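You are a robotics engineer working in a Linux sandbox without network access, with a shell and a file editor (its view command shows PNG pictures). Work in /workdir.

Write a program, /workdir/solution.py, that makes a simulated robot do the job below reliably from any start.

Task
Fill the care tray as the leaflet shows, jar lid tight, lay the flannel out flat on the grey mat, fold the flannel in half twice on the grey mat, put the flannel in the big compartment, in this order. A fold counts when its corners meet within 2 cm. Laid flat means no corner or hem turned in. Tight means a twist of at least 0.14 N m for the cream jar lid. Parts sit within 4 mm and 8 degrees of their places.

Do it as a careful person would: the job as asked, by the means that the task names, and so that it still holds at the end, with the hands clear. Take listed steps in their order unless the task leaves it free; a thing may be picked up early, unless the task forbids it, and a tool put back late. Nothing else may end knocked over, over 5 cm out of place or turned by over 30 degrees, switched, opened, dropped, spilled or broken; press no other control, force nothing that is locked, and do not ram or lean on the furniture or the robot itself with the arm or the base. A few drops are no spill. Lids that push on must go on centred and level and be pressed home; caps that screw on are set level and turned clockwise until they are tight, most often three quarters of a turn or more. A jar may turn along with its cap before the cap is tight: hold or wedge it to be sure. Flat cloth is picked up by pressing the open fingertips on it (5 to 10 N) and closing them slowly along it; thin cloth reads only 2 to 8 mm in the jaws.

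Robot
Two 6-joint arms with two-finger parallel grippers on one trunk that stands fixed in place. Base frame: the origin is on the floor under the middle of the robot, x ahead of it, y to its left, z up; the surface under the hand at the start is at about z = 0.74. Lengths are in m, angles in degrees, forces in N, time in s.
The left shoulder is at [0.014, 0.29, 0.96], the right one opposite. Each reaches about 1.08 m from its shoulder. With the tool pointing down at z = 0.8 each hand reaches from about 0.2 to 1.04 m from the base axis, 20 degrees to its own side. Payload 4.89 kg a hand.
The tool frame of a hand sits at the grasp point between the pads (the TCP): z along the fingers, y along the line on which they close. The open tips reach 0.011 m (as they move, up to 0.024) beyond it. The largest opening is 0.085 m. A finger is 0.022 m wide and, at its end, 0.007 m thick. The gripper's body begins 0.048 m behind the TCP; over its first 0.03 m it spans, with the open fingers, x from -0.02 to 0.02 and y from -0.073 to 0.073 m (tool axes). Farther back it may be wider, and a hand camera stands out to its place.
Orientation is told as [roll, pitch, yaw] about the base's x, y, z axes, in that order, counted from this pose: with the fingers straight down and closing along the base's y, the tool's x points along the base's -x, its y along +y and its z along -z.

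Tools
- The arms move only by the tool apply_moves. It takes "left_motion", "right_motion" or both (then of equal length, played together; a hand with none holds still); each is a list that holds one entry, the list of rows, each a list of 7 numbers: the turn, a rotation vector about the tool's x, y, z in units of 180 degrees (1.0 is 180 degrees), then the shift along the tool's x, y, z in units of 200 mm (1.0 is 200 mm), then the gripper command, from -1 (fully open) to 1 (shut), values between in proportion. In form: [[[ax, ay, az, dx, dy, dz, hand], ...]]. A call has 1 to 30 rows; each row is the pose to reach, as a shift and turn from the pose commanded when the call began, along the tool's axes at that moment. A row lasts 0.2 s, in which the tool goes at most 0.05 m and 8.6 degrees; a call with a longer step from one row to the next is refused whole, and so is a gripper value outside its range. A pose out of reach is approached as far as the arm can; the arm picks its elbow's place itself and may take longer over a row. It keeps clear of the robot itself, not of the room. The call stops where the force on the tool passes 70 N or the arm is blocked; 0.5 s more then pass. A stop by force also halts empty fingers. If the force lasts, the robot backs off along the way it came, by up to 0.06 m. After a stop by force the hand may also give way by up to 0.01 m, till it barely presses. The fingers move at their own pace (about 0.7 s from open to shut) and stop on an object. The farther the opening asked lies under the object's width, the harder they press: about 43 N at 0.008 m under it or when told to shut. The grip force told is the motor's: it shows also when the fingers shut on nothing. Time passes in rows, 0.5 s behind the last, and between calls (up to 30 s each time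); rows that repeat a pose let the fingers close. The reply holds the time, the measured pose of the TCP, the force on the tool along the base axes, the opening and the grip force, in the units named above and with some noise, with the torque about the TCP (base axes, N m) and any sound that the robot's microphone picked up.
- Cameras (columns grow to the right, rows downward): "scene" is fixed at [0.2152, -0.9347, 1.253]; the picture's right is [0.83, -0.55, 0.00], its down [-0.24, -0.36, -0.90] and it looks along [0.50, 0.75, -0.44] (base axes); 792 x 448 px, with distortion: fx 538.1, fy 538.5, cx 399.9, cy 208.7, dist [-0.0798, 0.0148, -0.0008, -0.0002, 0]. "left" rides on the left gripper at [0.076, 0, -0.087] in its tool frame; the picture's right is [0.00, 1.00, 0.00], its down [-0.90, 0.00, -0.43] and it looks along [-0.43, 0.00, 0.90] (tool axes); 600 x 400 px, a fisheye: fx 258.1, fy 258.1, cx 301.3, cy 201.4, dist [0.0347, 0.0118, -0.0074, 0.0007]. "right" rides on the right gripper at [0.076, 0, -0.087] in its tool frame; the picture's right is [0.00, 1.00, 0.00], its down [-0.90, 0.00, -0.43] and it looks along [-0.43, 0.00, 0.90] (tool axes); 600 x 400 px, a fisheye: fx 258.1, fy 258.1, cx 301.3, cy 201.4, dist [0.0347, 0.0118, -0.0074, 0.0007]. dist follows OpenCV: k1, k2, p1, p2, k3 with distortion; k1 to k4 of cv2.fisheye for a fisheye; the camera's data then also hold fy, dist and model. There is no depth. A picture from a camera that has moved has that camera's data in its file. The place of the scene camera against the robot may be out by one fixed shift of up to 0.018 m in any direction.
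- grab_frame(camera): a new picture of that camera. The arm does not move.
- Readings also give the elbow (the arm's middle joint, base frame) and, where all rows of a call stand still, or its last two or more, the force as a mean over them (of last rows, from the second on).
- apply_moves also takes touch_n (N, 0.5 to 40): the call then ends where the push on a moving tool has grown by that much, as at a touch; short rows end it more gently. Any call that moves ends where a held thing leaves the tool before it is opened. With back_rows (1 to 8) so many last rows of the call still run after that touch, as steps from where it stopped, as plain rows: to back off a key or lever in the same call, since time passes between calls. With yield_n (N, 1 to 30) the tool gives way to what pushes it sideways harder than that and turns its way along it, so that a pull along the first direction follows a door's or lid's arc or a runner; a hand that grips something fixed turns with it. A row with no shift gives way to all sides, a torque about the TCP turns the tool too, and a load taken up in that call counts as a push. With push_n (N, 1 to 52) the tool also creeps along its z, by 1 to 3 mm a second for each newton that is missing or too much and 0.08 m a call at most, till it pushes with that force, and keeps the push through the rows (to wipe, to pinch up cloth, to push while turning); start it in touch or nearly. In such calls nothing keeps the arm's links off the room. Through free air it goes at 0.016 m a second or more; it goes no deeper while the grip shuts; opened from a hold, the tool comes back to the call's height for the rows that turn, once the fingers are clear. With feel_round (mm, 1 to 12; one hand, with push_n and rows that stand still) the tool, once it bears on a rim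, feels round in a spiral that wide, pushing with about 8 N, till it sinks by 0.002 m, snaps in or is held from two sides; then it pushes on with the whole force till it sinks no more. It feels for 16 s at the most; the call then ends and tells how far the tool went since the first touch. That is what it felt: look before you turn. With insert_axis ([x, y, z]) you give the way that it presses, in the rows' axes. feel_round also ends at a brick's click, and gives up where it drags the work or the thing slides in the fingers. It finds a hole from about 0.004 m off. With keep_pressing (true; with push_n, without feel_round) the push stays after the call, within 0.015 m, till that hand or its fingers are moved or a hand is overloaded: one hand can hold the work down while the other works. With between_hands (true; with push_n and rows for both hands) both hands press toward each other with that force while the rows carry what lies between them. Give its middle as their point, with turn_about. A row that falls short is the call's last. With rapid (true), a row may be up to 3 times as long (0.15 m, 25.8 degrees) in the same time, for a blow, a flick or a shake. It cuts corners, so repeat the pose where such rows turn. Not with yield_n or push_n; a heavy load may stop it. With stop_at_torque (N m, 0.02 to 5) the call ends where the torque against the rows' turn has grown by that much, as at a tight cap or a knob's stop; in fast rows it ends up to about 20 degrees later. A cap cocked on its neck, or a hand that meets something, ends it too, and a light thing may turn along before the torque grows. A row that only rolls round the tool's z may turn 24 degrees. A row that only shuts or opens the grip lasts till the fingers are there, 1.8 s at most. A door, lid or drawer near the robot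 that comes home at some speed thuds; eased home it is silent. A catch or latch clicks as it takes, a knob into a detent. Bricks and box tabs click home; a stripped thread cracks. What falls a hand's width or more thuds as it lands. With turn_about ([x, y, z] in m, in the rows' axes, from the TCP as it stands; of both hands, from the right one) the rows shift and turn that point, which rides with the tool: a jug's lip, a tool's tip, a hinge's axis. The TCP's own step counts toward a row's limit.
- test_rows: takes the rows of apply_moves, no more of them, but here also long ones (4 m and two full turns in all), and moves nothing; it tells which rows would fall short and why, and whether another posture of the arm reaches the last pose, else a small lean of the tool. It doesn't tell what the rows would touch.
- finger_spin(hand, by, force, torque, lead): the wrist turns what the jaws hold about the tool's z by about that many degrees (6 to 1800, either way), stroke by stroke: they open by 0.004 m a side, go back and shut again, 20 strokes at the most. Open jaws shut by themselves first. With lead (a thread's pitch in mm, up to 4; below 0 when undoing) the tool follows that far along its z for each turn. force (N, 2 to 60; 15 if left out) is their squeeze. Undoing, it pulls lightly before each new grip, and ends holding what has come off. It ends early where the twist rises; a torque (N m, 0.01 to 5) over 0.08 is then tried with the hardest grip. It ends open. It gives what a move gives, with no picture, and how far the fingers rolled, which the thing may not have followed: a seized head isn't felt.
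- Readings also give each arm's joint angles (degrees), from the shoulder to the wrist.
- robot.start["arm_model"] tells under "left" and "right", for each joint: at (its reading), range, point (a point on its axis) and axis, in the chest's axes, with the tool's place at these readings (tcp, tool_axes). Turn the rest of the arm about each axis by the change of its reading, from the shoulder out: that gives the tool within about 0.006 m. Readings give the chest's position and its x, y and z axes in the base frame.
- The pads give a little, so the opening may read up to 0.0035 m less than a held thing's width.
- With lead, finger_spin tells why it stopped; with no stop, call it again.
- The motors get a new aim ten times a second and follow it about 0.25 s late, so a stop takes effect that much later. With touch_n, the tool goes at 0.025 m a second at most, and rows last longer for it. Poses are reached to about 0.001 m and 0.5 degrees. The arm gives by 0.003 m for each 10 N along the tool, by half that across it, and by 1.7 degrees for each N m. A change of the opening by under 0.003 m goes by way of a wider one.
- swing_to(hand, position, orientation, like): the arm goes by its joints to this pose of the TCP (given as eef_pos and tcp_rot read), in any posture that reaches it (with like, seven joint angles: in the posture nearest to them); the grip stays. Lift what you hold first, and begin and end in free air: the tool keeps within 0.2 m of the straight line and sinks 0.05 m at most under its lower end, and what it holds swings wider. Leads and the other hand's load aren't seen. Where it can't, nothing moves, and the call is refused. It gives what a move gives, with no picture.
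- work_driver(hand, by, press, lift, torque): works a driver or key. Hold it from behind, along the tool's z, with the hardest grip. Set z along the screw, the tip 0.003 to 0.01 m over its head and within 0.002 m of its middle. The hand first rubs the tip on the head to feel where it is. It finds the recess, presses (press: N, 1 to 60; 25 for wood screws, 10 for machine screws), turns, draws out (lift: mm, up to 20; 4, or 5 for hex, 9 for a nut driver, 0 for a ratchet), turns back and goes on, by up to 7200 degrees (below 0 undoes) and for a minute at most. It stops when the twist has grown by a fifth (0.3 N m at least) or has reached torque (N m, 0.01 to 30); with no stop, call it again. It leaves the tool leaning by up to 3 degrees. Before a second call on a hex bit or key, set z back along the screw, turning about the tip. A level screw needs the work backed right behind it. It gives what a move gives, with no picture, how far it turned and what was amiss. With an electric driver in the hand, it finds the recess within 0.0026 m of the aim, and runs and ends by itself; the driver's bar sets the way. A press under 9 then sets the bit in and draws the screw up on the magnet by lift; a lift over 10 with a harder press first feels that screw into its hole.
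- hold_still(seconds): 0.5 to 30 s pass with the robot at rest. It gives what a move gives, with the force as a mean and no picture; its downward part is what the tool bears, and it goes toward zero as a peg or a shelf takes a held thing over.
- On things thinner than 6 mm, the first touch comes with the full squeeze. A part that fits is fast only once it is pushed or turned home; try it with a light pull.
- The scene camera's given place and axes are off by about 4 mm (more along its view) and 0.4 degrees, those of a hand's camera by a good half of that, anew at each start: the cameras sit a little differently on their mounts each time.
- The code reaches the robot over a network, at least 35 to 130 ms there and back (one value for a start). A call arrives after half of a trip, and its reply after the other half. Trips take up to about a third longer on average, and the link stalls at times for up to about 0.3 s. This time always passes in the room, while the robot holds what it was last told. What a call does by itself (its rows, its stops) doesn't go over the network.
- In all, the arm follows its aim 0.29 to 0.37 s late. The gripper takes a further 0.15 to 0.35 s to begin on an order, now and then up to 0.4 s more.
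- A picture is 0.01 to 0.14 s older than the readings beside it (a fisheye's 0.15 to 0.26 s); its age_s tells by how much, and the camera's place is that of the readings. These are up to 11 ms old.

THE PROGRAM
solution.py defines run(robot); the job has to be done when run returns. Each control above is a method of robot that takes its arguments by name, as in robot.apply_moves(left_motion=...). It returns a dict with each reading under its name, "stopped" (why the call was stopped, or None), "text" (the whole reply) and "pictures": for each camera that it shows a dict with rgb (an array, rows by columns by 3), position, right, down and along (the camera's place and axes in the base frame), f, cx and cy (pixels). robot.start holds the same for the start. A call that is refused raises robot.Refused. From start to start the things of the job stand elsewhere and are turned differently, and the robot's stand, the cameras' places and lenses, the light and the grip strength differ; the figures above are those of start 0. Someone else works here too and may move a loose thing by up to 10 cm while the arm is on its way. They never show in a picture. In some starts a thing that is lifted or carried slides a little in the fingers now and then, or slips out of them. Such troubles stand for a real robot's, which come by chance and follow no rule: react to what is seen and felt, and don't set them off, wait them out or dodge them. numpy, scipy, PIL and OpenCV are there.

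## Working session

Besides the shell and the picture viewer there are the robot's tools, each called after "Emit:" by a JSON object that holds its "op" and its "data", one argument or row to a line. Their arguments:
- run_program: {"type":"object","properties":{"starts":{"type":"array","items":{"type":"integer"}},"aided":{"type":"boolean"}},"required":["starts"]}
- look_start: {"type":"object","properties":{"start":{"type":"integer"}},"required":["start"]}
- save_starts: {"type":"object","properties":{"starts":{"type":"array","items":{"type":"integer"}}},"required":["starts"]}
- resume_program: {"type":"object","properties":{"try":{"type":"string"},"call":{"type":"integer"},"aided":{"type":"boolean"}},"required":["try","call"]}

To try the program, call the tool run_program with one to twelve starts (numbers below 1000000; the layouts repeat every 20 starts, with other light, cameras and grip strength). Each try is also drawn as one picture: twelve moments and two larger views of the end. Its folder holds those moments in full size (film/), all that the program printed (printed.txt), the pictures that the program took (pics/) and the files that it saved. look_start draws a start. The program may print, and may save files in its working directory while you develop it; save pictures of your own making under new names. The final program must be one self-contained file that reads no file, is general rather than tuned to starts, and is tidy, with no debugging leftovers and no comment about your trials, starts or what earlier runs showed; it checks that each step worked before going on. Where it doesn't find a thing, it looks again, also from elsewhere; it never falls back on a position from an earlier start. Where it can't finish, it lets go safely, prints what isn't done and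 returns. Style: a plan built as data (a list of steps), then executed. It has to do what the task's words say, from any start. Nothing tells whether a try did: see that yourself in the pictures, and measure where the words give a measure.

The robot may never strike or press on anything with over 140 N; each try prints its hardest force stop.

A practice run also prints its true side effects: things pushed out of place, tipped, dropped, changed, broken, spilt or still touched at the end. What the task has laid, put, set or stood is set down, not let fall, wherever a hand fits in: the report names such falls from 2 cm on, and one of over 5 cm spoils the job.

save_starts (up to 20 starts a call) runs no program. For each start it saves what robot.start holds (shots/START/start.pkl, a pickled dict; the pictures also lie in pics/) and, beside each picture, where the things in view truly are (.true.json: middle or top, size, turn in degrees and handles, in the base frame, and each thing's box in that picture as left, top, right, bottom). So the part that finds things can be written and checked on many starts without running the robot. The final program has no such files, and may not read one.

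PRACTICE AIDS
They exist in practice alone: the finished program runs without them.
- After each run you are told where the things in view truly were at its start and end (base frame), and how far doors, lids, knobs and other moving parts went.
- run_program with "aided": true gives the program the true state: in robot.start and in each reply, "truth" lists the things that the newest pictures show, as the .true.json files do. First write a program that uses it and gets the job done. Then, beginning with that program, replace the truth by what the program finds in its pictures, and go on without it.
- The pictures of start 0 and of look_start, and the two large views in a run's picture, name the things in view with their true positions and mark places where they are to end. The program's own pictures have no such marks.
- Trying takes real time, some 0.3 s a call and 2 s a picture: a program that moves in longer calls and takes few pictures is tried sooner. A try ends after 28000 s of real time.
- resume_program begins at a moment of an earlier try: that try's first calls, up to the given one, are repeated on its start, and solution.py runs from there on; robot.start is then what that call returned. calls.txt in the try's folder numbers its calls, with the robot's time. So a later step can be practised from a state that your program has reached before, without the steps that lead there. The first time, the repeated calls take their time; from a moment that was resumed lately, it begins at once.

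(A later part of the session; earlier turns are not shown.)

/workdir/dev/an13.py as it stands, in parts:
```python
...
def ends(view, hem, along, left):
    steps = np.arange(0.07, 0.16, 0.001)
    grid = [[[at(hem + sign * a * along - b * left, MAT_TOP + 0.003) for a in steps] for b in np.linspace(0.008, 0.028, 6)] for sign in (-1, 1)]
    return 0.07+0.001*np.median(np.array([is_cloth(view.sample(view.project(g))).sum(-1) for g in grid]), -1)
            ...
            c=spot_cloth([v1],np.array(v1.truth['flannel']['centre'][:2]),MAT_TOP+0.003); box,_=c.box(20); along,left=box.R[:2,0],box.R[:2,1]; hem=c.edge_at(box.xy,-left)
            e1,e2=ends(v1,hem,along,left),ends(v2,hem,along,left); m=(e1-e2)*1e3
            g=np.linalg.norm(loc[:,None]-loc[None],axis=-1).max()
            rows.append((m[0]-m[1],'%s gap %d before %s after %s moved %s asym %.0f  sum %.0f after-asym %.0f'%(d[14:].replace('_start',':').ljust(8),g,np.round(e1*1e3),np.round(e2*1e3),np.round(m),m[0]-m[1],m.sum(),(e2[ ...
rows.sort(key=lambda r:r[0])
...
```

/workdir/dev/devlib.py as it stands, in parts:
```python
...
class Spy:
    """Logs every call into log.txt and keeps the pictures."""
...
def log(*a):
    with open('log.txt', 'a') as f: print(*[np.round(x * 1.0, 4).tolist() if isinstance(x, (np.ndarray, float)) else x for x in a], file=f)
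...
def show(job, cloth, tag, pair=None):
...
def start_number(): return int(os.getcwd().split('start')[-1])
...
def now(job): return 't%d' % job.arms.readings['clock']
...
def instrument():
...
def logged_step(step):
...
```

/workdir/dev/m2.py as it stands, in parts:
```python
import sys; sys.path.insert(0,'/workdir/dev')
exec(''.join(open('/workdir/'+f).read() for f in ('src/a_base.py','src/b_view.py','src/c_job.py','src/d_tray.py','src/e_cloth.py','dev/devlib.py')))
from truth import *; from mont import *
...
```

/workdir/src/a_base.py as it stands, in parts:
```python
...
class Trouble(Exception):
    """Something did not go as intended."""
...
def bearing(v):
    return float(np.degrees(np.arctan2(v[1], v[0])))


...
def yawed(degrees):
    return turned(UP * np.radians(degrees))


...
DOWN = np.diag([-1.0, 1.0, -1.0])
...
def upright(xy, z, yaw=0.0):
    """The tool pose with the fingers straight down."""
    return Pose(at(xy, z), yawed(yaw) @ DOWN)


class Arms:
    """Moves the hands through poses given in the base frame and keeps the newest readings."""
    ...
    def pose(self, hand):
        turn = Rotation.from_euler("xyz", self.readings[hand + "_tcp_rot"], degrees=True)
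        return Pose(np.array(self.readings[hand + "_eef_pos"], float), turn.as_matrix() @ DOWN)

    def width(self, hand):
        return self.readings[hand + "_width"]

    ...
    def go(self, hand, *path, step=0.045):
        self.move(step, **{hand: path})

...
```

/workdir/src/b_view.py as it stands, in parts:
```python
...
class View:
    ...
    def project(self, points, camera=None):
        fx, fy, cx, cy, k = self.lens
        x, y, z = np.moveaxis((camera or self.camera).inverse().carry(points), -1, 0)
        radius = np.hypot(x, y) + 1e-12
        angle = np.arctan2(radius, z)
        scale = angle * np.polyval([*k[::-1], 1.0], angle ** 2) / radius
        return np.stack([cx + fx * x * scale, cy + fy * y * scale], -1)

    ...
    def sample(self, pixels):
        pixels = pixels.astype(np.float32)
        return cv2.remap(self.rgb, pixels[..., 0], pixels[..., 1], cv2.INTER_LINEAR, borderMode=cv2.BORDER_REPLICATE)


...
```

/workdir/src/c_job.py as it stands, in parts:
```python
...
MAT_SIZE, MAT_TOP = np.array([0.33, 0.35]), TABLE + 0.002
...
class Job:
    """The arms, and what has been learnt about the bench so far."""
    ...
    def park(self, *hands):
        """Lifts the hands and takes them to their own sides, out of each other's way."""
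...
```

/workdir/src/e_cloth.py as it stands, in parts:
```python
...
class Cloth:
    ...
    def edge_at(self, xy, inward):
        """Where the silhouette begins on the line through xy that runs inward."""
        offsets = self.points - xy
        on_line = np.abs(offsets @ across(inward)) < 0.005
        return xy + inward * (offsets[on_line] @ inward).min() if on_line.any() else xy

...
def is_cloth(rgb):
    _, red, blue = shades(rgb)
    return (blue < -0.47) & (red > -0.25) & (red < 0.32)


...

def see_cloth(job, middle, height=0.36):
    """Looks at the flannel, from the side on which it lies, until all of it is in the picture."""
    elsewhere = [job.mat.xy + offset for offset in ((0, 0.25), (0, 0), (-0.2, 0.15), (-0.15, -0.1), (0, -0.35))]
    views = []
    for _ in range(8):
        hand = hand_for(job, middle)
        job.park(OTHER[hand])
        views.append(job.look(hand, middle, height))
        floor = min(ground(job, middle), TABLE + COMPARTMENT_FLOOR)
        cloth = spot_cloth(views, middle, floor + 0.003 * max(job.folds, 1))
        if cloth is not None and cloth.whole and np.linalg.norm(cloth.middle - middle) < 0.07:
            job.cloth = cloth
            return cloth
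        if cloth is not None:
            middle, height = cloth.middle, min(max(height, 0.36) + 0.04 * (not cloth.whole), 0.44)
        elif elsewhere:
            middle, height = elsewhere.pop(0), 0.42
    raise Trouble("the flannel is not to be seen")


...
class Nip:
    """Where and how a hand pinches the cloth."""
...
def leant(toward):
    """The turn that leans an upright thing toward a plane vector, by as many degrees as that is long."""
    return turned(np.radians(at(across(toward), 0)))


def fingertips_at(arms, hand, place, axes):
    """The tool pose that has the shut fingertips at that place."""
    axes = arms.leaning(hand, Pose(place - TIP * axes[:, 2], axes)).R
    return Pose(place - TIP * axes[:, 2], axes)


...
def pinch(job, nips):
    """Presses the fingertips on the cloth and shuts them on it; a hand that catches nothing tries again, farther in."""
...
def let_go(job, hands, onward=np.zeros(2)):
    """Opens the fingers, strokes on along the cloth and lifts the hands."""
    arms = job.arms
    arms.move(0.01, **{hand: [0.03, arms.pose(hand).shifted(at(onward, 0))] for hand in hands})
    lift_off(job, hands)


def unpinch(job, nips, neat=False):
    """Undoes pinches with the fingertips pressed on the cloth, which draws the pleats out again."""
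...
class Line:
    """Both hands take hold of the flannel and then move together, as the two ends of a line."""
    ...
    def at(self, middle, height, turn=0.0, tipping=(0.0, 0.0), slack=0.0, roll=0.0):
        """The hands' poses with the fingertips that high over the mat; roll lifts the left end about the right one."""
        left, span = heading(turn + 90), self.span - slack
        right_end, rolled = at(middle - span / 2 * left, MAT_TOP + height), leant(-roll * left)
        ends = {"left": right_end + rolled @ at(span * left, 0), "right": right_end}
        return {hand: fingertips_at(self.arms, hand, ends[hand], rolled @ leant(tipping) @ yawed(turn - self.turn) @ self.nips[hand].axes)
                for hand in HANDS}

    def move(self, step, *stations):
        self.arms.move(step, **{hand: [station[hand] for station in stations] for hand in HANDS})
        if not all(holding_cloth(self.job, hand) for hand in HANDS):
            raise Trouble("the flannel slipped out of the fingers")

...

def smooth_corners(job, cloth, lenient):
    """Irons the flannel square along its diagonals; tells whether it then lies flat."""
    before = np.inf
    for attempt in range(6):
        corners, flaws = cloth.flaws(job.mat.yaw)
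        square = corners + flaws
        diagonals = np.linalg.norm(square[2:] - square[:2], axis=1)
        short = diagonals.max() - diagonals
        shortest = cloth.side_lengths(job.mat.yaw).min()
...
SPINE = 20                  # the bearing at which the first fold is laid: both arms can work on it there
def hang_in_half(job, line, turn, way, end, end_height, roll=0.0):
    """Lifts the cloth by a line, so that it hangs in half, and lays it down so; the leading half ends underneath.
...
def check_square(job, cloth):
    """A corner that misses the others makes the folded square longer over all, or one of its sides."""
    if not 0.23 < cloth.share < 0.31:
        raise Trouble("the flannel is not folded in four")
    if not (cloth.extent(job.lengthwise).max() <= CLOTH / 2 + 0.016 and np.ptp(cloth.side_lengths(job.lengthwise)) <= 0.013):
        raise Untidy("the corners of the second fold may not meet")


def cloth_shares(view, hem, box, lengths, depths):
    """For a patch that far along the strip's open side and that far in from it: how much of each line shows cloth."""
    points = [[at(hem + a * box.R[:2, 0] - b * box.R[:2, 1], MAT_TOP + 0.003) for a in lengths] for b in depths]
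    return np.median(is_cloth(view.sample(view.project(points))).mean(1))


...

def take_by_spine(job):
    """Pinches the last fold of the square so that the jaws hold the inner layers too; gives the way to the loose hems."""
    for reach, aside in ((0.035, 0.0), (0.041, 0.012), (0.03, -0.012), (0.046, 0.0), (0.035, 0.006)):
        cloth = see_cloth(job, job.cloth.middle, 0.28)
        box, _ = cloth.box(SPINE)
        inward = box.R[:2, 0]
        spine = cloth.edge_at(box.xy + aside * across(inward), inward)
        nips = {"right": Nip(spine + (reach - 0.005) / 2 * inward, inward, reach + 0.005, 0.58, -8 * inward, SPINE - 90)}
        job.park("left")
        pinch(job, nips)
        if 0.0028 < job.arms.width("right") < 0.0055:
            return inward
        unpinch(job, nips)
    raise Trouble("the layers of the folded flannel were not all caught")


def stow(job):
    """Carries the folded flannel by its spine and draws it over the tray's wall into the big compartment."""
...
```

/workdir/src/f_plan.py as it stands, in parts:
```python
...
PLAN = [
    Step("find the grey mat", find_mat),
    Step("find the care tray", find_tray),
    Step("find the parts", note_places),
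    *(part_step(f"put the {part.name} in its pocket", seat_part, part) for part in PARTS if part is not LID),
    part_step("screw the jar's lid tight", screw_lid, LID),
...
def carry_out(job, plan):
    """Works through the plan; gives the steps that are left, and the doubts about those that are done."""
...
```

```bash
cd /workdir; python3 - <<'E'
s=open('src/e_cloth.py').read()
a=s.index('def cloth_shares('); b=s.index('def take_by_spine(job):')
s=s[:a]+'''def cloth_on_lines(view, hem, box, lengths, depths):
    """On lines that run along the strip, that far in from its open side: how much of each shows cloth on the mat."""
    points = [[at(hem + a * box.R[:2, 0] - b * box.R[:2, 1], MAT_TOP + 0.003) for a in lengths] for b in depths]
    return is_cloth(view.sample(view.project(points))).mean(1)


def open_side(cloth):
    """The strip's rectangle and the middle of its open side."""
    box, _ = cloth.box(SPINE)
    along, left = box.R[:2, 0], box.R[:2, 1]
    inside = cloth.edge_at(box.xy, -left) - 0.018 * left
    return box, cloth.edge_at((cloth.edge_at(inside, along) + cloth.edge_at(inside, -along)) / 2, -left)


def unevenness(view, hem, box):
    """How much farther from that place the strip's far end lies than its near end."""
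    lengths, depths = np.arange(0.07, 0.16, 0.001), np.linspace(0.008, 0.028, 6)
    return 0.09 * np.median(cloth_on_lines(view, hem, box, lengths, depths) - cloth_on_lines(view, hem, box, -lengths, depths))


def fold_again(job):
    """Folds the strip by its middle. At the open side the left hand slides the upper layer back to get at the lower one.

    After a short lift the ends must have slid in alike, or the layers hang from different places.
    """
    aim = -0.002
    for attempt in range(3):
        cloth = see_cloth(job, job.cloth.middle, 0.28) if attempt else job.cloth
        box, hem = open_side(cloth)
        along, left = box.R[:2, 0], box.R[:2, 1]
        spine = cloth.edge_at(box.xy - 0.002 * along, left)
        nips = {"left": Nip(hem + aim * along - 0.0155 * left, along, FOLD_OPENING, tipping=28 * left, slide=0.012),
                "right": Nip(spine + 0.012 * left, along, FOLD_OPENING, tipping=-15 * left)}
        line = Line(job, nips)
        line.move(0.02, line.at(line.middle, 0.045, line.turn))
        view = job.view("left")
        left_behind = cloth_on_lines(view, hem, box, np.linspace(-0.008, 0.008, 9), np.linspace(0.008, 0.03, 9)).mean() > 0.15
        uneven = unevenness(view, hem, box)
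        log('UNEVEN', attempt, left_behind, uneven, aim, FOLD_OPENING)
        if not left_behind and abs(uneven) < 0.008:
            return check_square(job, hang_in_half(job, line, box.yaw, -along, job.mat.xy - 0.1 * along, 0.014, 3))
        line.move(0.01, line.at(line.middle, 0.008, line.turn))
        unpinch(job, nips)
        aim = aim if left_behind else 0.004 * np.sign(uneven)
    raise Trouble("the two layers were not caught alike")


'''+s[b:]
open('src/e_cloth.py','w').write(s)
s=open('dev/an13.py').read()
s=s.replace("e1,e2=ends(v1","bb,hh=open_side(c); U=unevenness(v2,hh,bb)*1e3; H=(hh-box.xy)@along*1e3; e1,e2=ends(v1").replace("after-asym %.0f'","after-asym %.0f U %.0f H %.1f'").replace("(e2[1]-e2[0])*1e3)","(e2[1]-e2[0])*1e3,U,H)")
open('dev/an13.py','w').write(s)
E
cat > dev/t13.py <<'E'
PATIENCE = 5000
class Stop(BaseException): pass
VAR = {'S24': (0, 0.0245), 'F24': (1, 0.0245), 'F14': (1, 0.014), 'S35': (0, 0.035), 'F35': (1, 0.035)}
def take_variant(job, name):
    side, reach = VAR[name]
    cloth = job.cloth; box, _ = cloth.box(SPINE); inward = box.R[:2, side]
    edge = cloth.edge_at(box.xy, inward)
    nips = {"right": Nip(edge + (reach - 0.005) / 2 * inward, inward, reach + 0.005, 0.58, -8 * inward, bearing(inward) - 90)}
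    job.park("left"); pinch(job, nips); w = job.arms.width("right")
    log('TRIAL', name, 'w %.1f' % (w * 1e3))
    if w < 0.0058: return inward
    unpinch(job, nips); show(job, see_cloth(job, job.cloth.middle, 0.28), 'fold2')
def mat_trial(job, name):
    arms = job.arms; inward = take_variant(job, name)
    if inward is None: return
    here = arms.pose('right'); way = -inward; end = job.mat.xy + (-0.03, 0) + 0.068 * way; start = end - 0.19 * way
    def st(xy, h, lean=0): return fingertips_at(arms, 'right', at(xy, MAT_TOP + h), leant(lean * way) @ yawed(here.yaw) @ DOWN)
    arms.go("right", upright(here.xy + 0.02 * inward, 0.84, here.yaw), upright(here.xy + 0.05 * inward, 0.92, here.yaw), st(start, 0.15), step=0.025)
    log('HANGW %.1f' % (arms.width('right') * 1e3))
    arms.go('right', st(start + 0.005 * way, 0.122), st(start + 0.08 * way, 0.08, 7), st(end - 0.04 * way, 0.027, 15), st(end, 0.011, 15), step=0.015)
    let_go(job, ['right']); cloth = see_cloth(job, end - 0.065 * way, 0.28); show(job, cloth, 'fold2')
    if not 0.22 < cloth.share < 0.32: raise Trouble('wrecked')
def real_trial(job, names):
    def take(job):
        for name in names:
            inward = take_variant(job, name)
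            if inward is not None: return inward
        raise Trouble('all jammed')
    globals()['take_by_spine'] = take
    with suppress(Untidy): stow(job)
def run(robot):
    global FOLD_OPENING
    instrument(); job = Job(Arms(Spy(robot))); s = start_number()
    FOLD_OPENING = 0.026 if s % 4 else 0.029
    inner = see_cloth; sc = smooth_corners
    def limited(job, *a):
        r = inner(job, *a)
        if not job.folds and job.arms.readings['clock'] > 560: raise Stop()
        return r
    globals()['see_cloth'] = limited
    globals()['smooth_corners'] = lambda job, cloth, lenient: sc(job, cloth, True)
    def fold_again_(job):
        with suppress(Untidy): fold_again(job)
    def trials(job):
        order = ('S24', 'F24', 'F14') if s % 2 else ('F24', 'S24', 'F14') if s % 4 else ('F14', 'S24', 'F24')
        for name in order: mat_trial(job, name)
        real_trial(job, order)
    import io, contextlib
    with suppress(Stop), contextlib.redirect_stdout(io.StringIO()):
        carry_out(job, [logged_step(x) for x in PLAN[:2] + [PLAN[-5]]])
        plan = PLAN[-4:-2] + [dataclasses.replace(PLAN[-2], act=fold_again_), dataclasses.replace(PLAN[-1], act=trials)]
        while job.arms.readings['clock'] < 430:
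            left, _ = carry_out(job, [logged_step(x) for x in plan]); log('DONE', len(left), now(job))
E
dev/mk t13; python3 dev/an13.py 052 053 054 056 | awk '{print $1,$3,$(NF-2),$NF}' | tr '\n' ';'; grep -n "def clear_mat" -A28 src/d_tray*.py
```

```text
052:108 117 -27 0.3;056:136 18 -21 -0.2;056:135 28 -20 -0.8;056:134 27 -20 0.0;054:100 28 -19 0.2;054:104 24 -18 -0.7;054:107 29 -15 -0.3;052:105 29 -14 -1.9;056:136 37 -14 -0.2;056:142 25 -11 0.3;053:88 16 -11 -1.2;052:87 31 -9 -0.3;052:84 17 -9 0.1;054:113 15 -9 -0.3;053:86 18 -7 -0.0;053:92 21 -5 0.6;053:89 12 -5 -0.2;054:104 29 -5 0.6;054:111 17 -4 0.0;052:117 14 -3 1.0;053:80 15 -3 0.1;053:85 19 -3 0.5;052:83 12 -2 -0.0;056:132 14 -3 -0.2;056:137 13 -2 0.4;053:98 20 -2 0.4;053:82 15 -1 0.7;053:96 13 -1 0.0;054:115 17 -0 -0.1;056:133 26 0 -0.8;052:81 14 -1 -0.5;052:99 13 0 0.9;056:143 15 1 0.1;054:106 13 0 -0.7;052:114 46 1 1.9;056:140 16 0 0.0;054:109 19 1 -0.2;054:116 24 3 -0.8;056:139 28 8 -0.2;052:102 32 10 0.5;src/d_tray.py:505:def clear_mat(job):
src/d_tray.py-506-    """Slides the tray off the mat, if it stands on it."""
src/d_tray.py-507-    if tray_overlap(job, job.tray) > 0.005:
src/d_tray.py-508-        slide_tray(job, job.tray.xy - (0, tray_overlap(job, job.tray) + 0.015))
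src/d_tray.py-509-    if tray_overlap(job, job.tray) > 0.005:
src/d_tray.py-510-        raise Trouble("the care tray still stands on the grey mat")
src/d_tray.py-511-
src/d_tray.py-512-
```

```bash
cd /workdir; sed -i 's/    aim = -0.002$/    aim = -0.003/; s/abs(uneven) < 0.008:/abs(uneven + 0.002) < 0.008:/; s/else 0.004 \* np.sign(uneven)/else 0.004 * np.sign(uneven) - 0.001/' src/e_cloth.py; dev/mk t13; python3 -c "import solution"
```

```text
(no output)
```

Emit:
{"op": "run_program", "data": {
  "starts": [160,161,163,164,165,166,168,170,174,175,178,179],
  "aided": true
}}

```text
start 160: the program ran to its end; ended at 580 s after 224 calls; force stops 0; side effects: none; picture: runs/057_start160/film.png
truly, at the start (base frame, m): care tray middle [0.859, -0.38, 0.756], turned -175.0 degrees; black polish tin middle [0.532, -0.501, 0.751], turned 137.0 degrees; brown polish tin middle [0.39, -0.377, 0.751], turned -32.0 degrees; suede block middle [0.604, -0.297, 0.753], turned -93.0 degrees; horsehair brush middle [0.678, -0.524, 0.756], turned -179.0 degrees; shoe cream jar middle [0.683, -0.407, 0.762], turned 66.0 degrees; cream jar lid middle [0.658, -0.208, 0.747], turned -106.0 degrees; flannel middle [0.67, 0.299, 0.759], its own corners [[0.569, 0.283, 0.743], [0.67, 0.268, 0.741], [0.777, 0.274, 0.741], [0.64, 0.371, 0.741]], 24% lying open; grey mat top [0.628, 0.045, 0.742], turned -90.0 degrees; big compartment top [0.852, -0.308, 0.746], turned -175.0 degrees; leaflet middle [0.892, 0.071, 0.873], turned -89.0 degrees; heel block middle [0.517, -0.653, 0.754], turned -90.0 degrees; heel trim middle [0.601, -0.653, 0.756], turned -90.0 degrees; heel lift middle [0.685, -0.653, 0.752], turned -90.0 degrees
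truly, at the end (base frame, m): care tray middle [0.859, -0.38, 0.756], turned -175.0 degrees; black polish tin middle [0.532, -0.501, 0.751], turned 137.0 degrees; brown polish tin middle [0.39, -0.377, 0.751], turned -32.0 degrees; suede block middle [0.604, -0.297, 0.753], turned -93.0 degrees; horsehair brush middle [0.678, -0.524, 0.756], turned -179.0 degrees; shoe cream jar middle [0.683, -0.407, 0.762], turned 66.0 degrees; cream jar lid middle [0.658, -0.208, 0.747], turned -106.0 degrees; flannel middle [0.612, 0.051, 0.744], its own corners [[0.48, 0.183, 0.743], [0.477, -0.081, 0.744], [0.742, -0.078, 0.744], [0.734, 0.155, 0.743]], 96% lying open; grey mat top [0.628, 0.045, 0.742], turned -90.0 degrees; big compartment top [0.852, -0.308, 0.746], turned -175.0 degrees; leaflet middle [0.896, 0.069, 0.873], turned -90.0 degrees; heel block middle [0.517, -0.653, 0.754], turned -90.0 degrees; heel trim middle [0.601, -0.653, 0.756], turned -90.0 degrees; steel shank middle [0.568, -0.731, 0.772], turned -90.0 degrees; heel lift middle [0.685, -0.653, 0.752], turned -90.0 degrees; parts board middle [0.643, -0.735, 0.765], turned -90.0 degrees

start 161: the program ran to its end; ended at 581 s after 224 calls; force stops 0; side effects: none; picture: runs/057_start161/film.png
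truly, at the start (base frame, m): care tray middle [0.606, -0.197, 0.756], turned -88.0 degrees; black polish tin middle [0.585, -0.341, 0.751], turned -91.0 degrees; brown polish tin middle [0.746, -0.433, 0.751], turned 10.0 degrees; suede block middle [0.607, -0.442, 0.753], turned -165.0 degrees; horsehair brush middle [0.704, -0.35, 0.756], turned -16.0 degrees; shoe cream jar middle [0.825, -0.324, 0.762], turned 127.0 degrees; cream jar lid middle [0.521, -0.509, 0.747], turned -135.0 degrees; flannel middle [0.676, 0.332, 0.758], its own corners [[0.576, 0.344, 0.741], [0.676, 0.302, 0.741], [0.76, 0.264, 0.744], [0.683, 0.406, 0.741]], 25% lying open; grey mat top [0.678, 0.095, 0.742], turned -90.0 degrees; big compartment top [0.534, -0.199, 0.746], turned -88.0 degrees; leaflet middle [0.947, 0.12, 0.873], turned -90.0 degrees
truly, at the end (base frame, m): care tray middle [0.606, -0.197, 0.756], turned -88.0 degrees; black polish tin middle [0.585, -0.341, 0.751], turned -91.0 degrees; brown polish tin middle [0.746, -0.433, 0.751], turned 10.0 degrees; suede block middle [0.607, -0.442, 0.753], turned -165.0 degrees; horsehair brush middle [0.704, -0.35, 0.756], turned -16.0 degrees; shoe cream jar middle [0.825, -0.324, 0.762], turned 127.0 degrees; cream jar lid middle [0.521, -0.509, 0.747], turned -135.0 degrees; flannel middle [0.658, 0.103, 0.744], its own corners [[0.521, -0.026, 0.743], [0.528, 0.239, 0.747], [0.777, 0.231, 0.744], [0.787, -0.033, 0.746]], 98% lying open; grey mat top [0.678, 0.095, 0.742], turned -90.0 degrees; big compartment top [0.534, -0.199, 0.746], turned -88.0 degrees; leaflet middle [0.947, 0.12, 0.873], turned -90.0 degrees; heel block middle [0.567, -0.603, 0.754], turned -90.0 degrees; heel trim middle [0.651, -0.603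, 0.756], turned -90.0 degrees; steel shank middle [0.617, -0.681, 0.772], turned -90.0 degrees; heel lift middle [0.735, -0.603, 0.752], turned -90.0 degrees

start 163: the program ran to its end; ended at 598 s after 227 calls; force stops 0; side effects: none; picture: runs/057_start163/film.png
truly, at the start (base frame, m): care tray middle [0.682, -0.304, 0.756], turned -89.0 degrees; black polish tin middle [0.432, -0.412, 0.751], turned 48.0 degrees; brown polish tin middle [0.594, -0.578, 0.751], turned -95.0 degrees; suede block middle [0.7, -0.592, 0.753], turned 53.0 degrees; horsehair brush middle [0.735, -0.507, 0.756], turned -15.0 degrees; shoe cream jar middle [0.985, -0.354, 0.762], turned 102.0 degrees; cream jar lid middle [0.845, -0.573, 0.747], turned -156.0 degrees; flannel middle [0.737, 0.224, 0.757], its own corners [[0.638, 0.228, 0.744], [0.723, 0.189, 0.741], [0.832, 0.16, 0.743], [0.72, 0.274, 0.741]], 25% lying open; grey mat top [0.728, -0.005, 0.742], turned -90.0 degrees; big compartment top [0.61, -0.305, 0.746], turned -89.0 degrees; heel block middle [0.617, -0.703, 0.754], turned -90.0 degrees; heel trim middle [0.701, -0.703, 0.756], turned -90.0 degrees; heel lift middle [0.785, -0.703, 0.752], turned -90.0 degrees; steel shank middle [0.667, -0.781, 0.772], turned -90.0 degrees
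truly, at the end (base frame, m): care tray middle [0.682, -0.304, 0.756], turned -89.0 degrees; black polish tin middle [0.432, -0.412, 0.751], turned 48.0 degrees; brown polish tin middle [0.594, -0.578, 0.751], turned -95.0 degrees; suede block middle [0.7, -0.592, 0.753], turned 53.0 degrees; horsehair brush middle [0.735, -0.507, 0.756], turned -15.0 degrees; shoe cream jar middle [0.985, -0.354, 0.762], turned 102.0 degrees; cream jar lid middle [0.845, -0.573, 0.747], turned -156.0 degrees; flannel middle [0.84, 0.012, 0.751], its own corners [[0.827, 0.145, 0.744], [0.825, -0.065, 0.767], [0.816, -0.096, 0.75], [0.796, 0.087, 0.743]], 25% lying open; grey mat top [0.728, -0.005, 0.742], turned -90.0 degrees; big compartment top [0.61, -0.305, 0.746], turned -89.0 degrees; leaflet middle [0.992, 0.0, 0.873], turned -92.0 degrees; heel block middle [0.617, -0.703, 0.754], turned -90.0 degrees; heel trim middle [0.701, -0.703, 0.756], turned -90.0 degrees; steel shank middle [0.667, -0.781, 0.772], turned -90.0 degrees

start 164: the program ran to its end; ended at 564 s after 233 calls; force stops 0; side effects: none; picture: runs/057_start164/film.png
truly, at the start (base frame, m): care tray middle [0.743, -0.176, 0.756], turned -90.0 degrees; black polish tin middle [0.415, -0.23, 0.751], turned -91.0 degrees; brown polish tin middle [0.913, -0.408, 0.751], turned -96.0 degrees; suede block middle [0.819, -0.429, 0.753], turned -97.0 degrees; horsehair brush middle [0.484, -0.439, 0.756], turned -147.0 degrees; shoe cream jar middle [0.661, -0.383, 0.762], turned 11.0 degrees; cream jar lid middle [0.861, -0.339, 0.747], turned -174.0 degrees; flannel middle [0.73, 0.397, 0.753], its own corners [[0.619, 0.367, 0.747], [0.734, 0.355, 0.741], [0.838,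 0.38, 0.741], [0.737, 0.518, 0.741]], 30% lying open; grey mat top [0.728, 0.145, 0.742], turned -90.0 degrees; big compartment top [0.671, -0.177, 0.746], turned -90.0 degrees
truly, at the end (base frame, m): care tray middle [0.745, -0.185, 0.756], turned -88.0 degrees; black polish tin middle [0.415, -0.23, 0.751], turned -91.0 degrees; brown polish tin middle [0.913, -0.408, 0.751], turned -96.0 degrees; suede block middle [0.819, -0.429, 0.753], turned -97.0 degrees; horsehair brush middle [0.484, -0.439, 0.756], turned -147.0 degrees; shoe cream jar middle [0.661, -0.383, 0.762], turned 11.0 degrees; cream jar lid middle [0.861, -0.339, 0.747], turned -174.0 degrees; flannel middle [0.708, 0.152, 0.747], its own corners [[0.819, 0.033, 0.743], [0.592, 0.042, 0.743], [0.578, 0.276, 0.748], [0.83, 0.266, 0.752]], 82% lying open; grey mat top [0.728, 0.145, 0.742], turned -90.0 degrees; big compartment top [0.673, -0.188, 0.746], turned -88.0 degrees; leaflet middle [0.991, 0.154, 0.873], turned -89.0 degrees; heel block middle [0.617, -0.553, 0.754], turned -90.0 degrees; heel trim middle [0.701, -0.553, 0.756], turned -90.0 degrees; steel shank middle [0.667, -0.631, 0.772], turned -90.0 degrees

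start 165: the program ran to its end; ended at 540 s after 197 calls; force stops 0; side effects: none; picture: runs/057_start165/film.png
truly, at the start (base frame, m): care tray middle [0.674, -0.254, 0.756], turned -99.0 degrees; black polish tin middle [0.961, -0.513, 0.751], turned -45.0 degrees; brown polish tin middle [0.74, -0.529, 0.751], turned -77.0 degrees; suede block middle [0.894, -0.427, 0.753], turned -27.0 degrees; horsehair brush middle [0.758, -0.426, 0.756], turned -171.0 degrees; shoe cream jar middle [0.956, -0.366, 0.762], turned -9.0 degrees; cream jar lid middle [0.631, -0.463, 0.747], turned -158.0 degrees; flannel middle [0.797, 0.316, 0.754], its own corners [[0.697, 0.268, 0.741], [0.805, 0.264, 0.741], [0.912, 0.301, 0.741], [0.788, 0.404, 0.743]], 33% lying open; grey mat top [0.778, 0.045, 0.742], turned -90.0 degrees; big compartment top [0.603, -0.242, 0.746], turned -99.0 degrees; heel block middle [0.667, -0.653, 0.754], turned -90.0 degrees; heel trim middle [0.751, -0.653, 0.756], turned -90.0 degrees; heel lift middle [0.835, -0.653, 0.752], turned -90.0 degrees
truly, at the end (base frame, m): care tray middle [0.674, -0.254, 0.756], turned -99.0 degrees; black polish tin middle [0.961, -0.513, 0.751], turned -45.0 degrees; brown polish tin middle [0.74, -0.529, 0.751], turned -77.0 degrees; suede block middle [0.894, -0.427, 0.753], turned -27.0 degrees; horsehair brush middle [0.758, -0.426, 0.756], turned -171.0 degrees; shoe cream jar middle [0.956, -0.366, 0.762], turned -9.0 degrees; cream jar lid middle [0.631, -0.463, 0.747], turned -158.0 degrees; flannel middle [0.589, -0.239, 0.756], its own corners [[0.545, -0.179, 0.761], [0.554, -0.163, 0.761], [0.582, -0.192, 0.747], [0.618, -0.229, 0.747]], 24% lying open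; grey mat top [0.778, 0.045, 0.742], turned -90.0 degrees; big compartment top [0.603, -0.242, 0.746], turned -99.0 degrees; right blue pump middle [0.729, 0.586, 0.781], turned 180.0 degrees; left blue pump middle [0.818, 0.586, 0.781], turned 180.0 degrees; heel block middle [0.667, -0.653, 0.754], turned -90.0 degrees

start 166: the program ran to its end; ended at 565 s after 214 calls; force stops 0; side effects: none; picture: runs/057_start166/film.png
truly, at the start (base frame, m): care tray middle [0.648, -0.305, 0.756], turned -90.0 degrees; black polish tin middle [0.65, -0.553, 0.751], turned -160.0 degrees; brown polish tin middle [0.491, -0.607, 0.751], turned 75.0 degrees; suede block middle [0.509, -0.496, 0.753], turned 22.0 degrees; horsehair brush middle [0.621, -0.475, 0.756], turned 12.0 degrees; shoe cream jar middle [0.887, -0.401, 0.762], turned 19.0 degrees; cream jar lid middle [0.359, -0.337, 0.747], turned 45.0 degrees; flannel middle [0.586, 0.249, 0.756], its own corners [[0.46, 0.221, 0.741], [0.575, 0.203, 0.741], [0.696, 0.224, 0.741], [0.538, 0.331, 0.741]], 33% lying open; grey mat top [0.628, -0.005, 0.742], turned -90.0 degrees; big compartment top [0.576, -0.305, 0.746], turned -90.0 degrees; leaflet middle [0.897, 0.02, 0.873], turned -90.0 degrees; drying sachet middle [0.756, 0.425, 0.748], turned -90.0 degrees
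truly, at the end (base frame, m): care tray middle [0.648, -0.305, 0.756], turned -90.0 degrees; black polish tin middle [0.65, -0.553, 0.751], turned -160.0 degrees; brown polish tin middle [0.491, -0.607, 0.751], turned 75.0 degrees; suede block middle [0.509, -0.496, 0.753], turned 22.0 degrees; horsehair brush middle [0.621, -0.475, 0.756], turned 12.0 degrees; shoe cream jar middle [0.887, -0.401, 0.762], turned 19.0 degrees; cream jar lid middle [0.359, -0.337, 0.747], turned 45.0 degrees; flannel middle [0.64, 0.042, 0.746], its own corners [[0.497, -0.075, 0.743], [0.531, 0.168, 0.756], [0.736, 0.147, 0.745], [0.75, -0.075, 0.763]], 85% lying open; grey mat top [0.628, -0.005, 0.742], turned -90.0 degrees; big compartment top [0.576, -0.305, 0.746], turned -90.0 degrees; leaflet middle [0.897, 0.02, 0.873], turned -90.0 degrees; heel block middle [0.517, -0.703, 0.754], turned -90.0 degrees; heel trim middle [0.601, -0.703, 0.756], turned -90.0 degrees; steel shank middle [0.568, -0.781, 0.772], turned -90.0 degrees; heel lift middle [0.685, -0.703, 0.752], turned -90.0 degrees; parts board middle [0.643, -0.785, 0.765], turned -90.0 degrees

start 168: the program ran to its end; ended at 577 s after 214 calls; force stops 0; side effects: none; picture: runs/057_start168/film.png
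truly, at the start (base frame, m): care tray middle [0.648, -0.155, 0.756], turned -90.0 degrees; black polish tin middle [0.351, -0.261, 0.751], turned 175.0 degrees; brown polish tin middle [0.476, -0.451, 0.751], turned 13.0 degrees; suede block middle [0.907, -0.282, 0.753], turned -49.0 degrees; horsehair brush middle [0.481, -0.357, 0.756], turned -178.0 degrees; shoe cream jar middle [0.652, -0.329, 0.762], turned 5.0 degrees; cream jar lid middle [0.625, -0.42, 0.747], turned 41.0 degrees; flannel middle [0.603, 0.386, 0.759], its own corners [[0.502, 0.413, 0.741], [0.597, 0.354, 0.741], [0.683, 0.308, 0.743], [0.634, 0.463, 0.741]], 26% lying open; grey mat top [0.628, 0.145, 0.742], turned -90.0 degrees; big compartment top [0.576, -0.155, 0.746], turned -90.0 degrees; leaflet middle [0.897, 0.17, 0.873], turned -90.0 degrees; drying sachet middle [0.756, 0.575, 0.748], turned -90.0 degrees; pulp toe form middle [0.756, 0.666, 0.755], turned -180.0 degrees
truly, at the end (base frame, m): care tray middle [0.648, -0.155, 0.756], turned -90.0 degrees; black polish tin middle [0.351, -0.261, 0.751], turned 175.0 degrees; brown polish tin middle [0.476, -0.451, 0.751], turned 13.0 degrees; suede block middle [0.907, -0.282, 0.753], turned -49.0 degrees; horsehair brush middle [0.481, -0.357, 0.756], turned -178.0 degrees; shoe cream jar middle [0.652, -0.329, 0.762], turned 5.0 degrees; cream jar lid middle [0.625, -0.42, 0.747], turned 41.0 degrees; flannel middle [0.712, 0.193, 0.747], its own corners [[0.559, 0.19, 0.744], [0.764, 0.338, 0.749], [0.654, 0.196, 0.748], [0.743, 0.014, 0.754]], 61% lying open; grey mat top [0.628, 0.145, 0.742], turned -90.0 degrees; big compartment top [0.576, -0.155, 0.746], turned -90.0 degrees; leaflet middle [0.897, 0.17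, 0.873], turned -90.0 degrees; heel block middle [0.517, -0.553, 0.754], turned -90.0 degrees; heel trim middle [0.601, -0.553, 0.756], turned -90.0 degrees; steel shank middle [0.567, -0.631, 0.772], turned -90.0 degrees; heel lift middle [0.685, -0.553, 0.752], turned -90.0 degrees; parts board middle [0.643, -0.635, 0.765], turned -90.0 degrees

start 170: the program ran to its end; ended at 632 s after 243 calls; force stops 0; side effects: none; picture: runs/057_start170/film.png
truly, at the start (base frame, m): care tray middle [0.682, -0.25, 0.756], turned -91.0 degrees; black polish tin middle [0.652, -0.46, 0.751], turned -117.0 degrees; brown polish tin middle [0.69, -0.56, 0.751], turned 166.0 degrees; suede block middle [0.899, -0.513, 0.753], turned -180.0 degrees; horsehair brush middle [0.393, -0.385, 0.756], turned 15.0 degrees; shoe cream jar middle [0.83, -0.396, 0.762], turned -109.0 degrees; cream jar lid middle [0.777, -0.49, 0.747], turned -97.0 degrees; flannel middle [0.735, 0.324, 0.756], its own corners [[0.634, 0.346, 0.744], [0.722, 0.289, 0.741], [0.829, 0.265, 0.741], [0.745, 0.393, 0.741]], 27% lying open; grey mat top [0.728, 0.045, 0.742], turned -90.0 degrees; big compartment top [0.61, -0.249, 0.746], turned -91.0 degrees; heel block middle [0.617, -0.653, 0.754], turned -90.0 degrees; heel trim middle [0.701, -0.653, 0.756], turned -90.0 degrees; heel lift middle [0.785, -0.653, 0.752], turned -90.0 degrees; steel shank middle [0.667, -0.731, 0.772], turned -90.0 degrees; heel tip middle [0.869, -0.653, 0.758], turned -90.0 degrees; cork filler middle [0.793, -0.731, 0.755], turned -90.0 degrees
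truly, at the end (base frame, m): care tray middle [0.682, -0.25, 0.756], turned -91.0 degrees; black polish tin middle [0.652, -0.46, 0.751], turned -117.0 degrees; brown polish tin middle [0.69, -0.56, 0.751], turned 166.0 degrees; suede block middle [0.899, -0.513, 0.753], turned -180.0 degrees; horsehair brush middle [0.393, -0.385, 0.756], turned 15.0 degrees; shoe cream jar middle [0.83, -0.396, 0.762], turned -109.0 degrees; cream jar lid middle [0.777, -0.49, 0.747], turned -97.0 degrees; flannel middle [0.697, 0.053, 0.755], its own corners [[0.69, 0.104, 0.743], [0.758, 0.129, 0.743], [0.759, 0.082, 0.744], [0.706, 0.082, 0.75]], 30% lying open; grey mat top [0.728, 0.045, 0.742], turned -90.0 degrees; big compartment top [0.61, -0.249, 0.746], turned -91.0 degrees; leaflet middle [0.991, 0.06, 0.873], turned -89.0 degrees; heel block middle [0.617, -0.653, 0.754], turned -90.0 degrees; heel trim middle [0.701, -0.653, 0.756], turned -90.0 degrees; steel shank middle [0.667, -0.731, 0.772], turned -90.0 degrees

start 174: the program ran to its end; ended at 569 s after 219 calls; force stops 0; side effects: none; picture: runs/057_start174/film.png
truly, at the start (base frame, m): care tray middle [0.73, -0.163, 0.756], turned -90.0 degrees; black polish tin middle [0.513, -0.265, 0.751], turned -98.0 degrees; brown polish tin middle [0.512, -0.367, 0.751], turned -177.0 degrees; suede block middle [0.683, -0.379, 0.753], turned 38.0 degrees; horsehair brush middle [0.782, -0.411, 0.756], turned 45.0 degrees; shoe cream jar middle [0.607, -0.4, 0.762], turned 75.0 degrees; cream jar lid middle [0.875, -0.316, 0.747], turned -125.0 degrees; flannel middle [0.715, 0.415, 0.756], its own corners [[0.633, 0.448, 0.749], [0.708, 0.386, 0.741], [0.797, 0.343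, 0.741], [0.729, 0.5, 0.741]], 24% lying open; grey mat top [0.728, 0.145, 0.742], turned -90.0 degrees; big compartment top [0.658, -0.163, 0.746], turned -90.0 degrees; heel trim middle [0.701, -0.553, 0.756], turned -90.0 degrees; heel block middle [0.617, -0.553, 0.754], turned -90.0 degrees; heel lift middle [0.785, -0.553, 0.752], turned -90.0 degrees; heel tip middle [0.869, -0.553, 0.758], turned -90.0 degrees; steel shank middle [0.668, -0.631, 0.772], turned -90.0 degrees; cork filler middle [0.793, -0.631, 0.755], turned -90.0 degrees
truly, at the end (base frame, m): care tray middle [0.73, -0.163, 0.756], turned -90.0 degrees; black polish tin middle [0.513, -0.265, 0.751], turned -98.0 degrees; brown polish tin middle [0.512, -0.367, 0.751], turned -177.0 degrees; suede block middle [0.683, -0.379, 0.753], turned 38.0 degrees; horsehair brush middle [0.782, -0.411, 0.756], turned 45.0 degrees; shoe cream jar middle [0.607, -0.4, 0.762], turned 75.0 degrees; cream jar lid middle [0.875, -0.316, 0.747], turned -125.0 degrees; flannel middle [0.766, 0.2, 0.747], its own corners [[0.665, 0.346, 0.745], [0.664, 0.097, 0.755], [0.848, 0.069, 0.752], [0.818, 0.281, 0.766]], 70% lying open; grey mat top [0.728, 0.145, 0.742], turned -90.0 degrees; big compartment top [0.658, -0.163, 0.746], turned -90.0 degrees; leaflet middle [0.995, 0.162, 0.873], turned -90.0 degrees; heel block middle [0.617, -0.553, 0.754], turned -90.0 degrees; heel trim middle [0.701, -0.553, 0.756], turned -90.0 degrees; steel shank middle [0.668, -0.631, 0.772], turned -90.0 degrees

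start 175: the program ran to its end; ended at 506 s after 194 calls; force stops 0; side effects: none; picture: runs/057_start175/film.png
truly, at the start (base frame, m): care tray middle [0.704, -0.166, 0.756], turned -91.0 degrees; black polish tin middle [0.621, -0.421, 0.751], turned -35.0 degrees; brown polish tin middle [0.346, -0.308, 0.751], turned -13.0 degrees; suede block middle [0.809, -0.439, 0.753], turned -7.0 degrees; horsehair brush middle [0.422, -0.203, 0.756], turned 56.0 degrees; shoe cream jar middle [0.686, -0.311, 0.762], turned 42.0 degrees; cream jar lid middle [0.472, -0.3, 0.747], turned 64.0 degrees; flannel middle [0.693, 0.438, 0.757], its own corners [[0.594, 0.442, 0.742], [0.685, 0.391, 0.741], [0.789, 0.385, 0.741], [0.716, 0.522, 0.741]], 27% lying open; grey mat top [0.678, 0.145, 0.742], turned -90.0 degrees; big compartment top [0.632, -0.165, 0.746], turned -91.0 degrees; leaflet middle [0.942, 0.18, 0.873], turned -89.0 degrees; drying sachet middle [0.806, 0.575, 0.748], turned -90.0 degrees; heel block middle [0.567, -0.553, 0.754], turned -90.0 degrees; pulp toe form middle [0.806, 0.666, 0.755], turned -180.0 degrees; heel trim middle [0.651, -0.553, 0.756], turned -90.0 degrees; left blue pump middle [0.718, 0.686, 0.781], turned 180.0 degrees
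truly, at the end (base frame, m): care tray middle [0.704, -0.166, 0.756], turned -91.0 degrees; black polish tin middle [0.621, -0.421, 0.751], turned -35.0 degrees; brown polish tin middle [0.346, -0.308, 0.751], turned -13.0 degrees; suede block middle [0.809, -0.439, 0.753], turned -7.0 degrees; horsehair brush middle [0.422, -0.203, 0.756], turned 56.0 degrees; shoe cream jar middle [0.686, -0.311, 0.762], turned 42.0 degrees; cream jar lid middle [0.472, -0.3, 0.747], turned 64.0 degrees; flannel middle [0.62, -0.167, 0.757], its own corners [[0.602, -0.146, 0.747], [0.615, -0.142, 0.747], [0.564, -0.094, 0.747], [0.573, -0.1, 0.765]], 24% lying open; grey mat top [0.678, 0.145, 0.742], turned -90.0 degrees; big compartment top [0.632, -0.165, 0.746], turned -91.0 degrees; right blue pump middle [0.629, 0.686, 0.781], turned 180.0 degrees; left blue pump middle [0.718, 0.686, 0.781], turned 180.0 degrees; pulp toe form middle [0.806, 0.666, 0.755], turned -180.0 degrees; drying sachet middle [0.806, 0.575, 0.748], turned -90.0 degrees; heel trim middle [0.651, -0.553, 0.756], turned -90.0 degrees; heel lift middle [0.735, -0.553, 0.752], turned -90.0 degrees

start 178: the program ran to its end; ended at 586 s after 229 calls; force stops 1, the hardest at 74 N; side effects: none; picture: runs/057_start178/film.png
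truly, at the start (base frame, m): care tray middle [0.698, -0.255, 0.756], turned -90.0 degrees; black polish tin middle [0.442, -0.33, 0.751], turned 129.0 degrees; brown polish tin middle [0.471, -0.478, 0.751], turned 80.0 degrees; suede block middle [0.901, -0.528, 0.753], turned 121.0 degrees; horsehair brush middle [0.663, -0.436, 0.756], turned 169.0 degrees; shoe cream jar middle [0.931, -0.319, 0.762], turned -36.0 degrees; cream jar lid middle [0.756, -0.567, 0.747], turned 57.0 degrees; flannel middle [0.717, 0.319, 0.757], its own corners [[0.613, 0.337, 0.743], [0.708, 0.294, 0.741], [0.802, 0.247, 0.741], [0.726, 0.395, 0.741]], 26% lying open; grey mat top [0.678, 0.045, 0.742], turned -90.0 degrees; big compartment top [0.626, -0.255, 0.746], turned -90.0 degrees; leaflet middle [0.944, 0.074, 0.873], turned -90.0 degrees
truly, at the end (base frame, m): care tray middle [0.698, -0.255, 0.756], turned -90.0 degrees; black polish tin middle [0.442, -0.33, 0.751], turned 129.0 degrees; brown polish tin middle [0.471, -0.478, 0.751], turned 80.0 degrees; suede block middle [0.901, -0.528, 0.753], turned 121.0 degrees; horsehair brush middle [0.663, -0.436, 0.756], turned 169.0 degrees; shoe cream jar middle [0.931, -0.319, 0.762], turned -36.0 degrees; cream jar lid middle [0.756, -0.567, 0.747], turned 57.0 degrees; flannel middle [0.615, -0.221, 0.756], its own corners [[0.6, -0.124, 0.754], [0.574, -0.128, 0.743], [0.662, -0.183, 0.771], [0.678, -0.194, 0.763]], 32% lying open; grey mat top [0.678, 0.045, 0.742], turned -90.0 degrees; big compartment top [0.626, -0.255, 0.746], turned -90.0 degrees; right blue pump middle [0.629, 0.586, 0.781], turned 180.0 degrees; left blue pump middle [0.718, 0.586, 0.781], turned 180.0 degrees; pulp toe form middle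 [0.806, 0.566, 0.755], turned -180.0 degrees; drying sachet middle [0.806, 0.475, 0.748], turned -90.0 degrees; pulp toe form middle [0.806, 0.666, 0.755], turned -180.0 degrees

start 179: the program ran to its end; ended at 565 s after 221 calls; force stops 0; side effects: none; picture: runs/057_start179/film.png
truly, at the start (base frame, m): care tray middle [0.648, -0.22, 0.756], turned -84.0 degrees; black polish tin middle [0.695, -0.469, 0.751], turned -169.0 degrees; brown polish tin middle [0.42, -0.46, 0.751], turned -69.0 degrees; suede block middle [0.526, -0.427, 0.753], turned 24.0 degrees; horsehair brush middle [0.658, -0.374, 0.756], turned -9.0 degrees; shoe cream jar middle [0.979, -0.404, 0.762], turned 26.0 degrees; cream jar lid middle [0.909, -0.298, 0.747], turned 6.0 degrees; flannel middle [0.725, 0.369, 0.761], its own corners [[0.63, 0.385, 0.742], [0.717, 0.334, 0.741], [0.833, 0.336, 0.741], [0.717, 0.443, 0.741]], 24% lying open; grey mat top [0.678, 0.095, 0.742], turned -90.0 degrees; big compartment top [0.576, -0.227, 0.746], turned -84.0 degrees; heel trim middle [0.651, -0.603, 0.756], turned -90.0 degrees; heel lift middle [0.735, -0.603, 0.752], turned -90.0 degrees; heel block middle [0.567, -0.603, 0.754], turned -90.0 degrees; heel tip middle [0.819, -0.603, 0.758], turned -90.0 degrees; steel shank middle [0.617, -0.681, 0.772], turned -90.0 degrees; cork filler middle [0.743, -0.681, 0.755], turned -90.0 degrees
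truly, at the end (base frame, m): care tray middle [0.648, -0.22, 0.756], turned -84.0 degrees; black polish tin middle [0.695, -0.469, 0.751], turned -169.0 degrees; brown polish tin middle [0.42, -0.46, 0.751], turned -69.0 degrees; suede block middle [0.526, -0.427, 0.753], turned 24.0 degrees; horsehair brush middle [0.658, -0.374, 0.756], turned -9.0 degrees; shoe cream jar middle [0.979, -0.404, 0.762], turned 26.0 degrees; cream jar lid middle [0.909, -0.298, 0.747], turned 6.0 degrees; flannel middle [0.703, 0.135, 0.746], its own corners [[0.562, 0.255, 0.743], [0.598, -0.002, 0.744], [0.831, 0.006, 0.754], [0.771, 0.258, 0.75]], 82% lying open; grey mat top [0.678, 0.095, 0.742], turned -90.0 degrees; big compartment top [0.576, -0.227, 0.746], turned -84.0 degrees; leaflet middle [0.947, 0.12, 0.873], turned -90.0 degrees; heel block middle [0.567, -0.603, 0.754], turned -90.0 degrees; heel trim middle [0.651, -0.603, 0.756], turned -90.0 degrees; steel shank middle [0.617, -0.681, 0.772], turned -90.0 degrees; heel lift middle [0.735, -0.603, 0.752], turned -90.0 degrees
```

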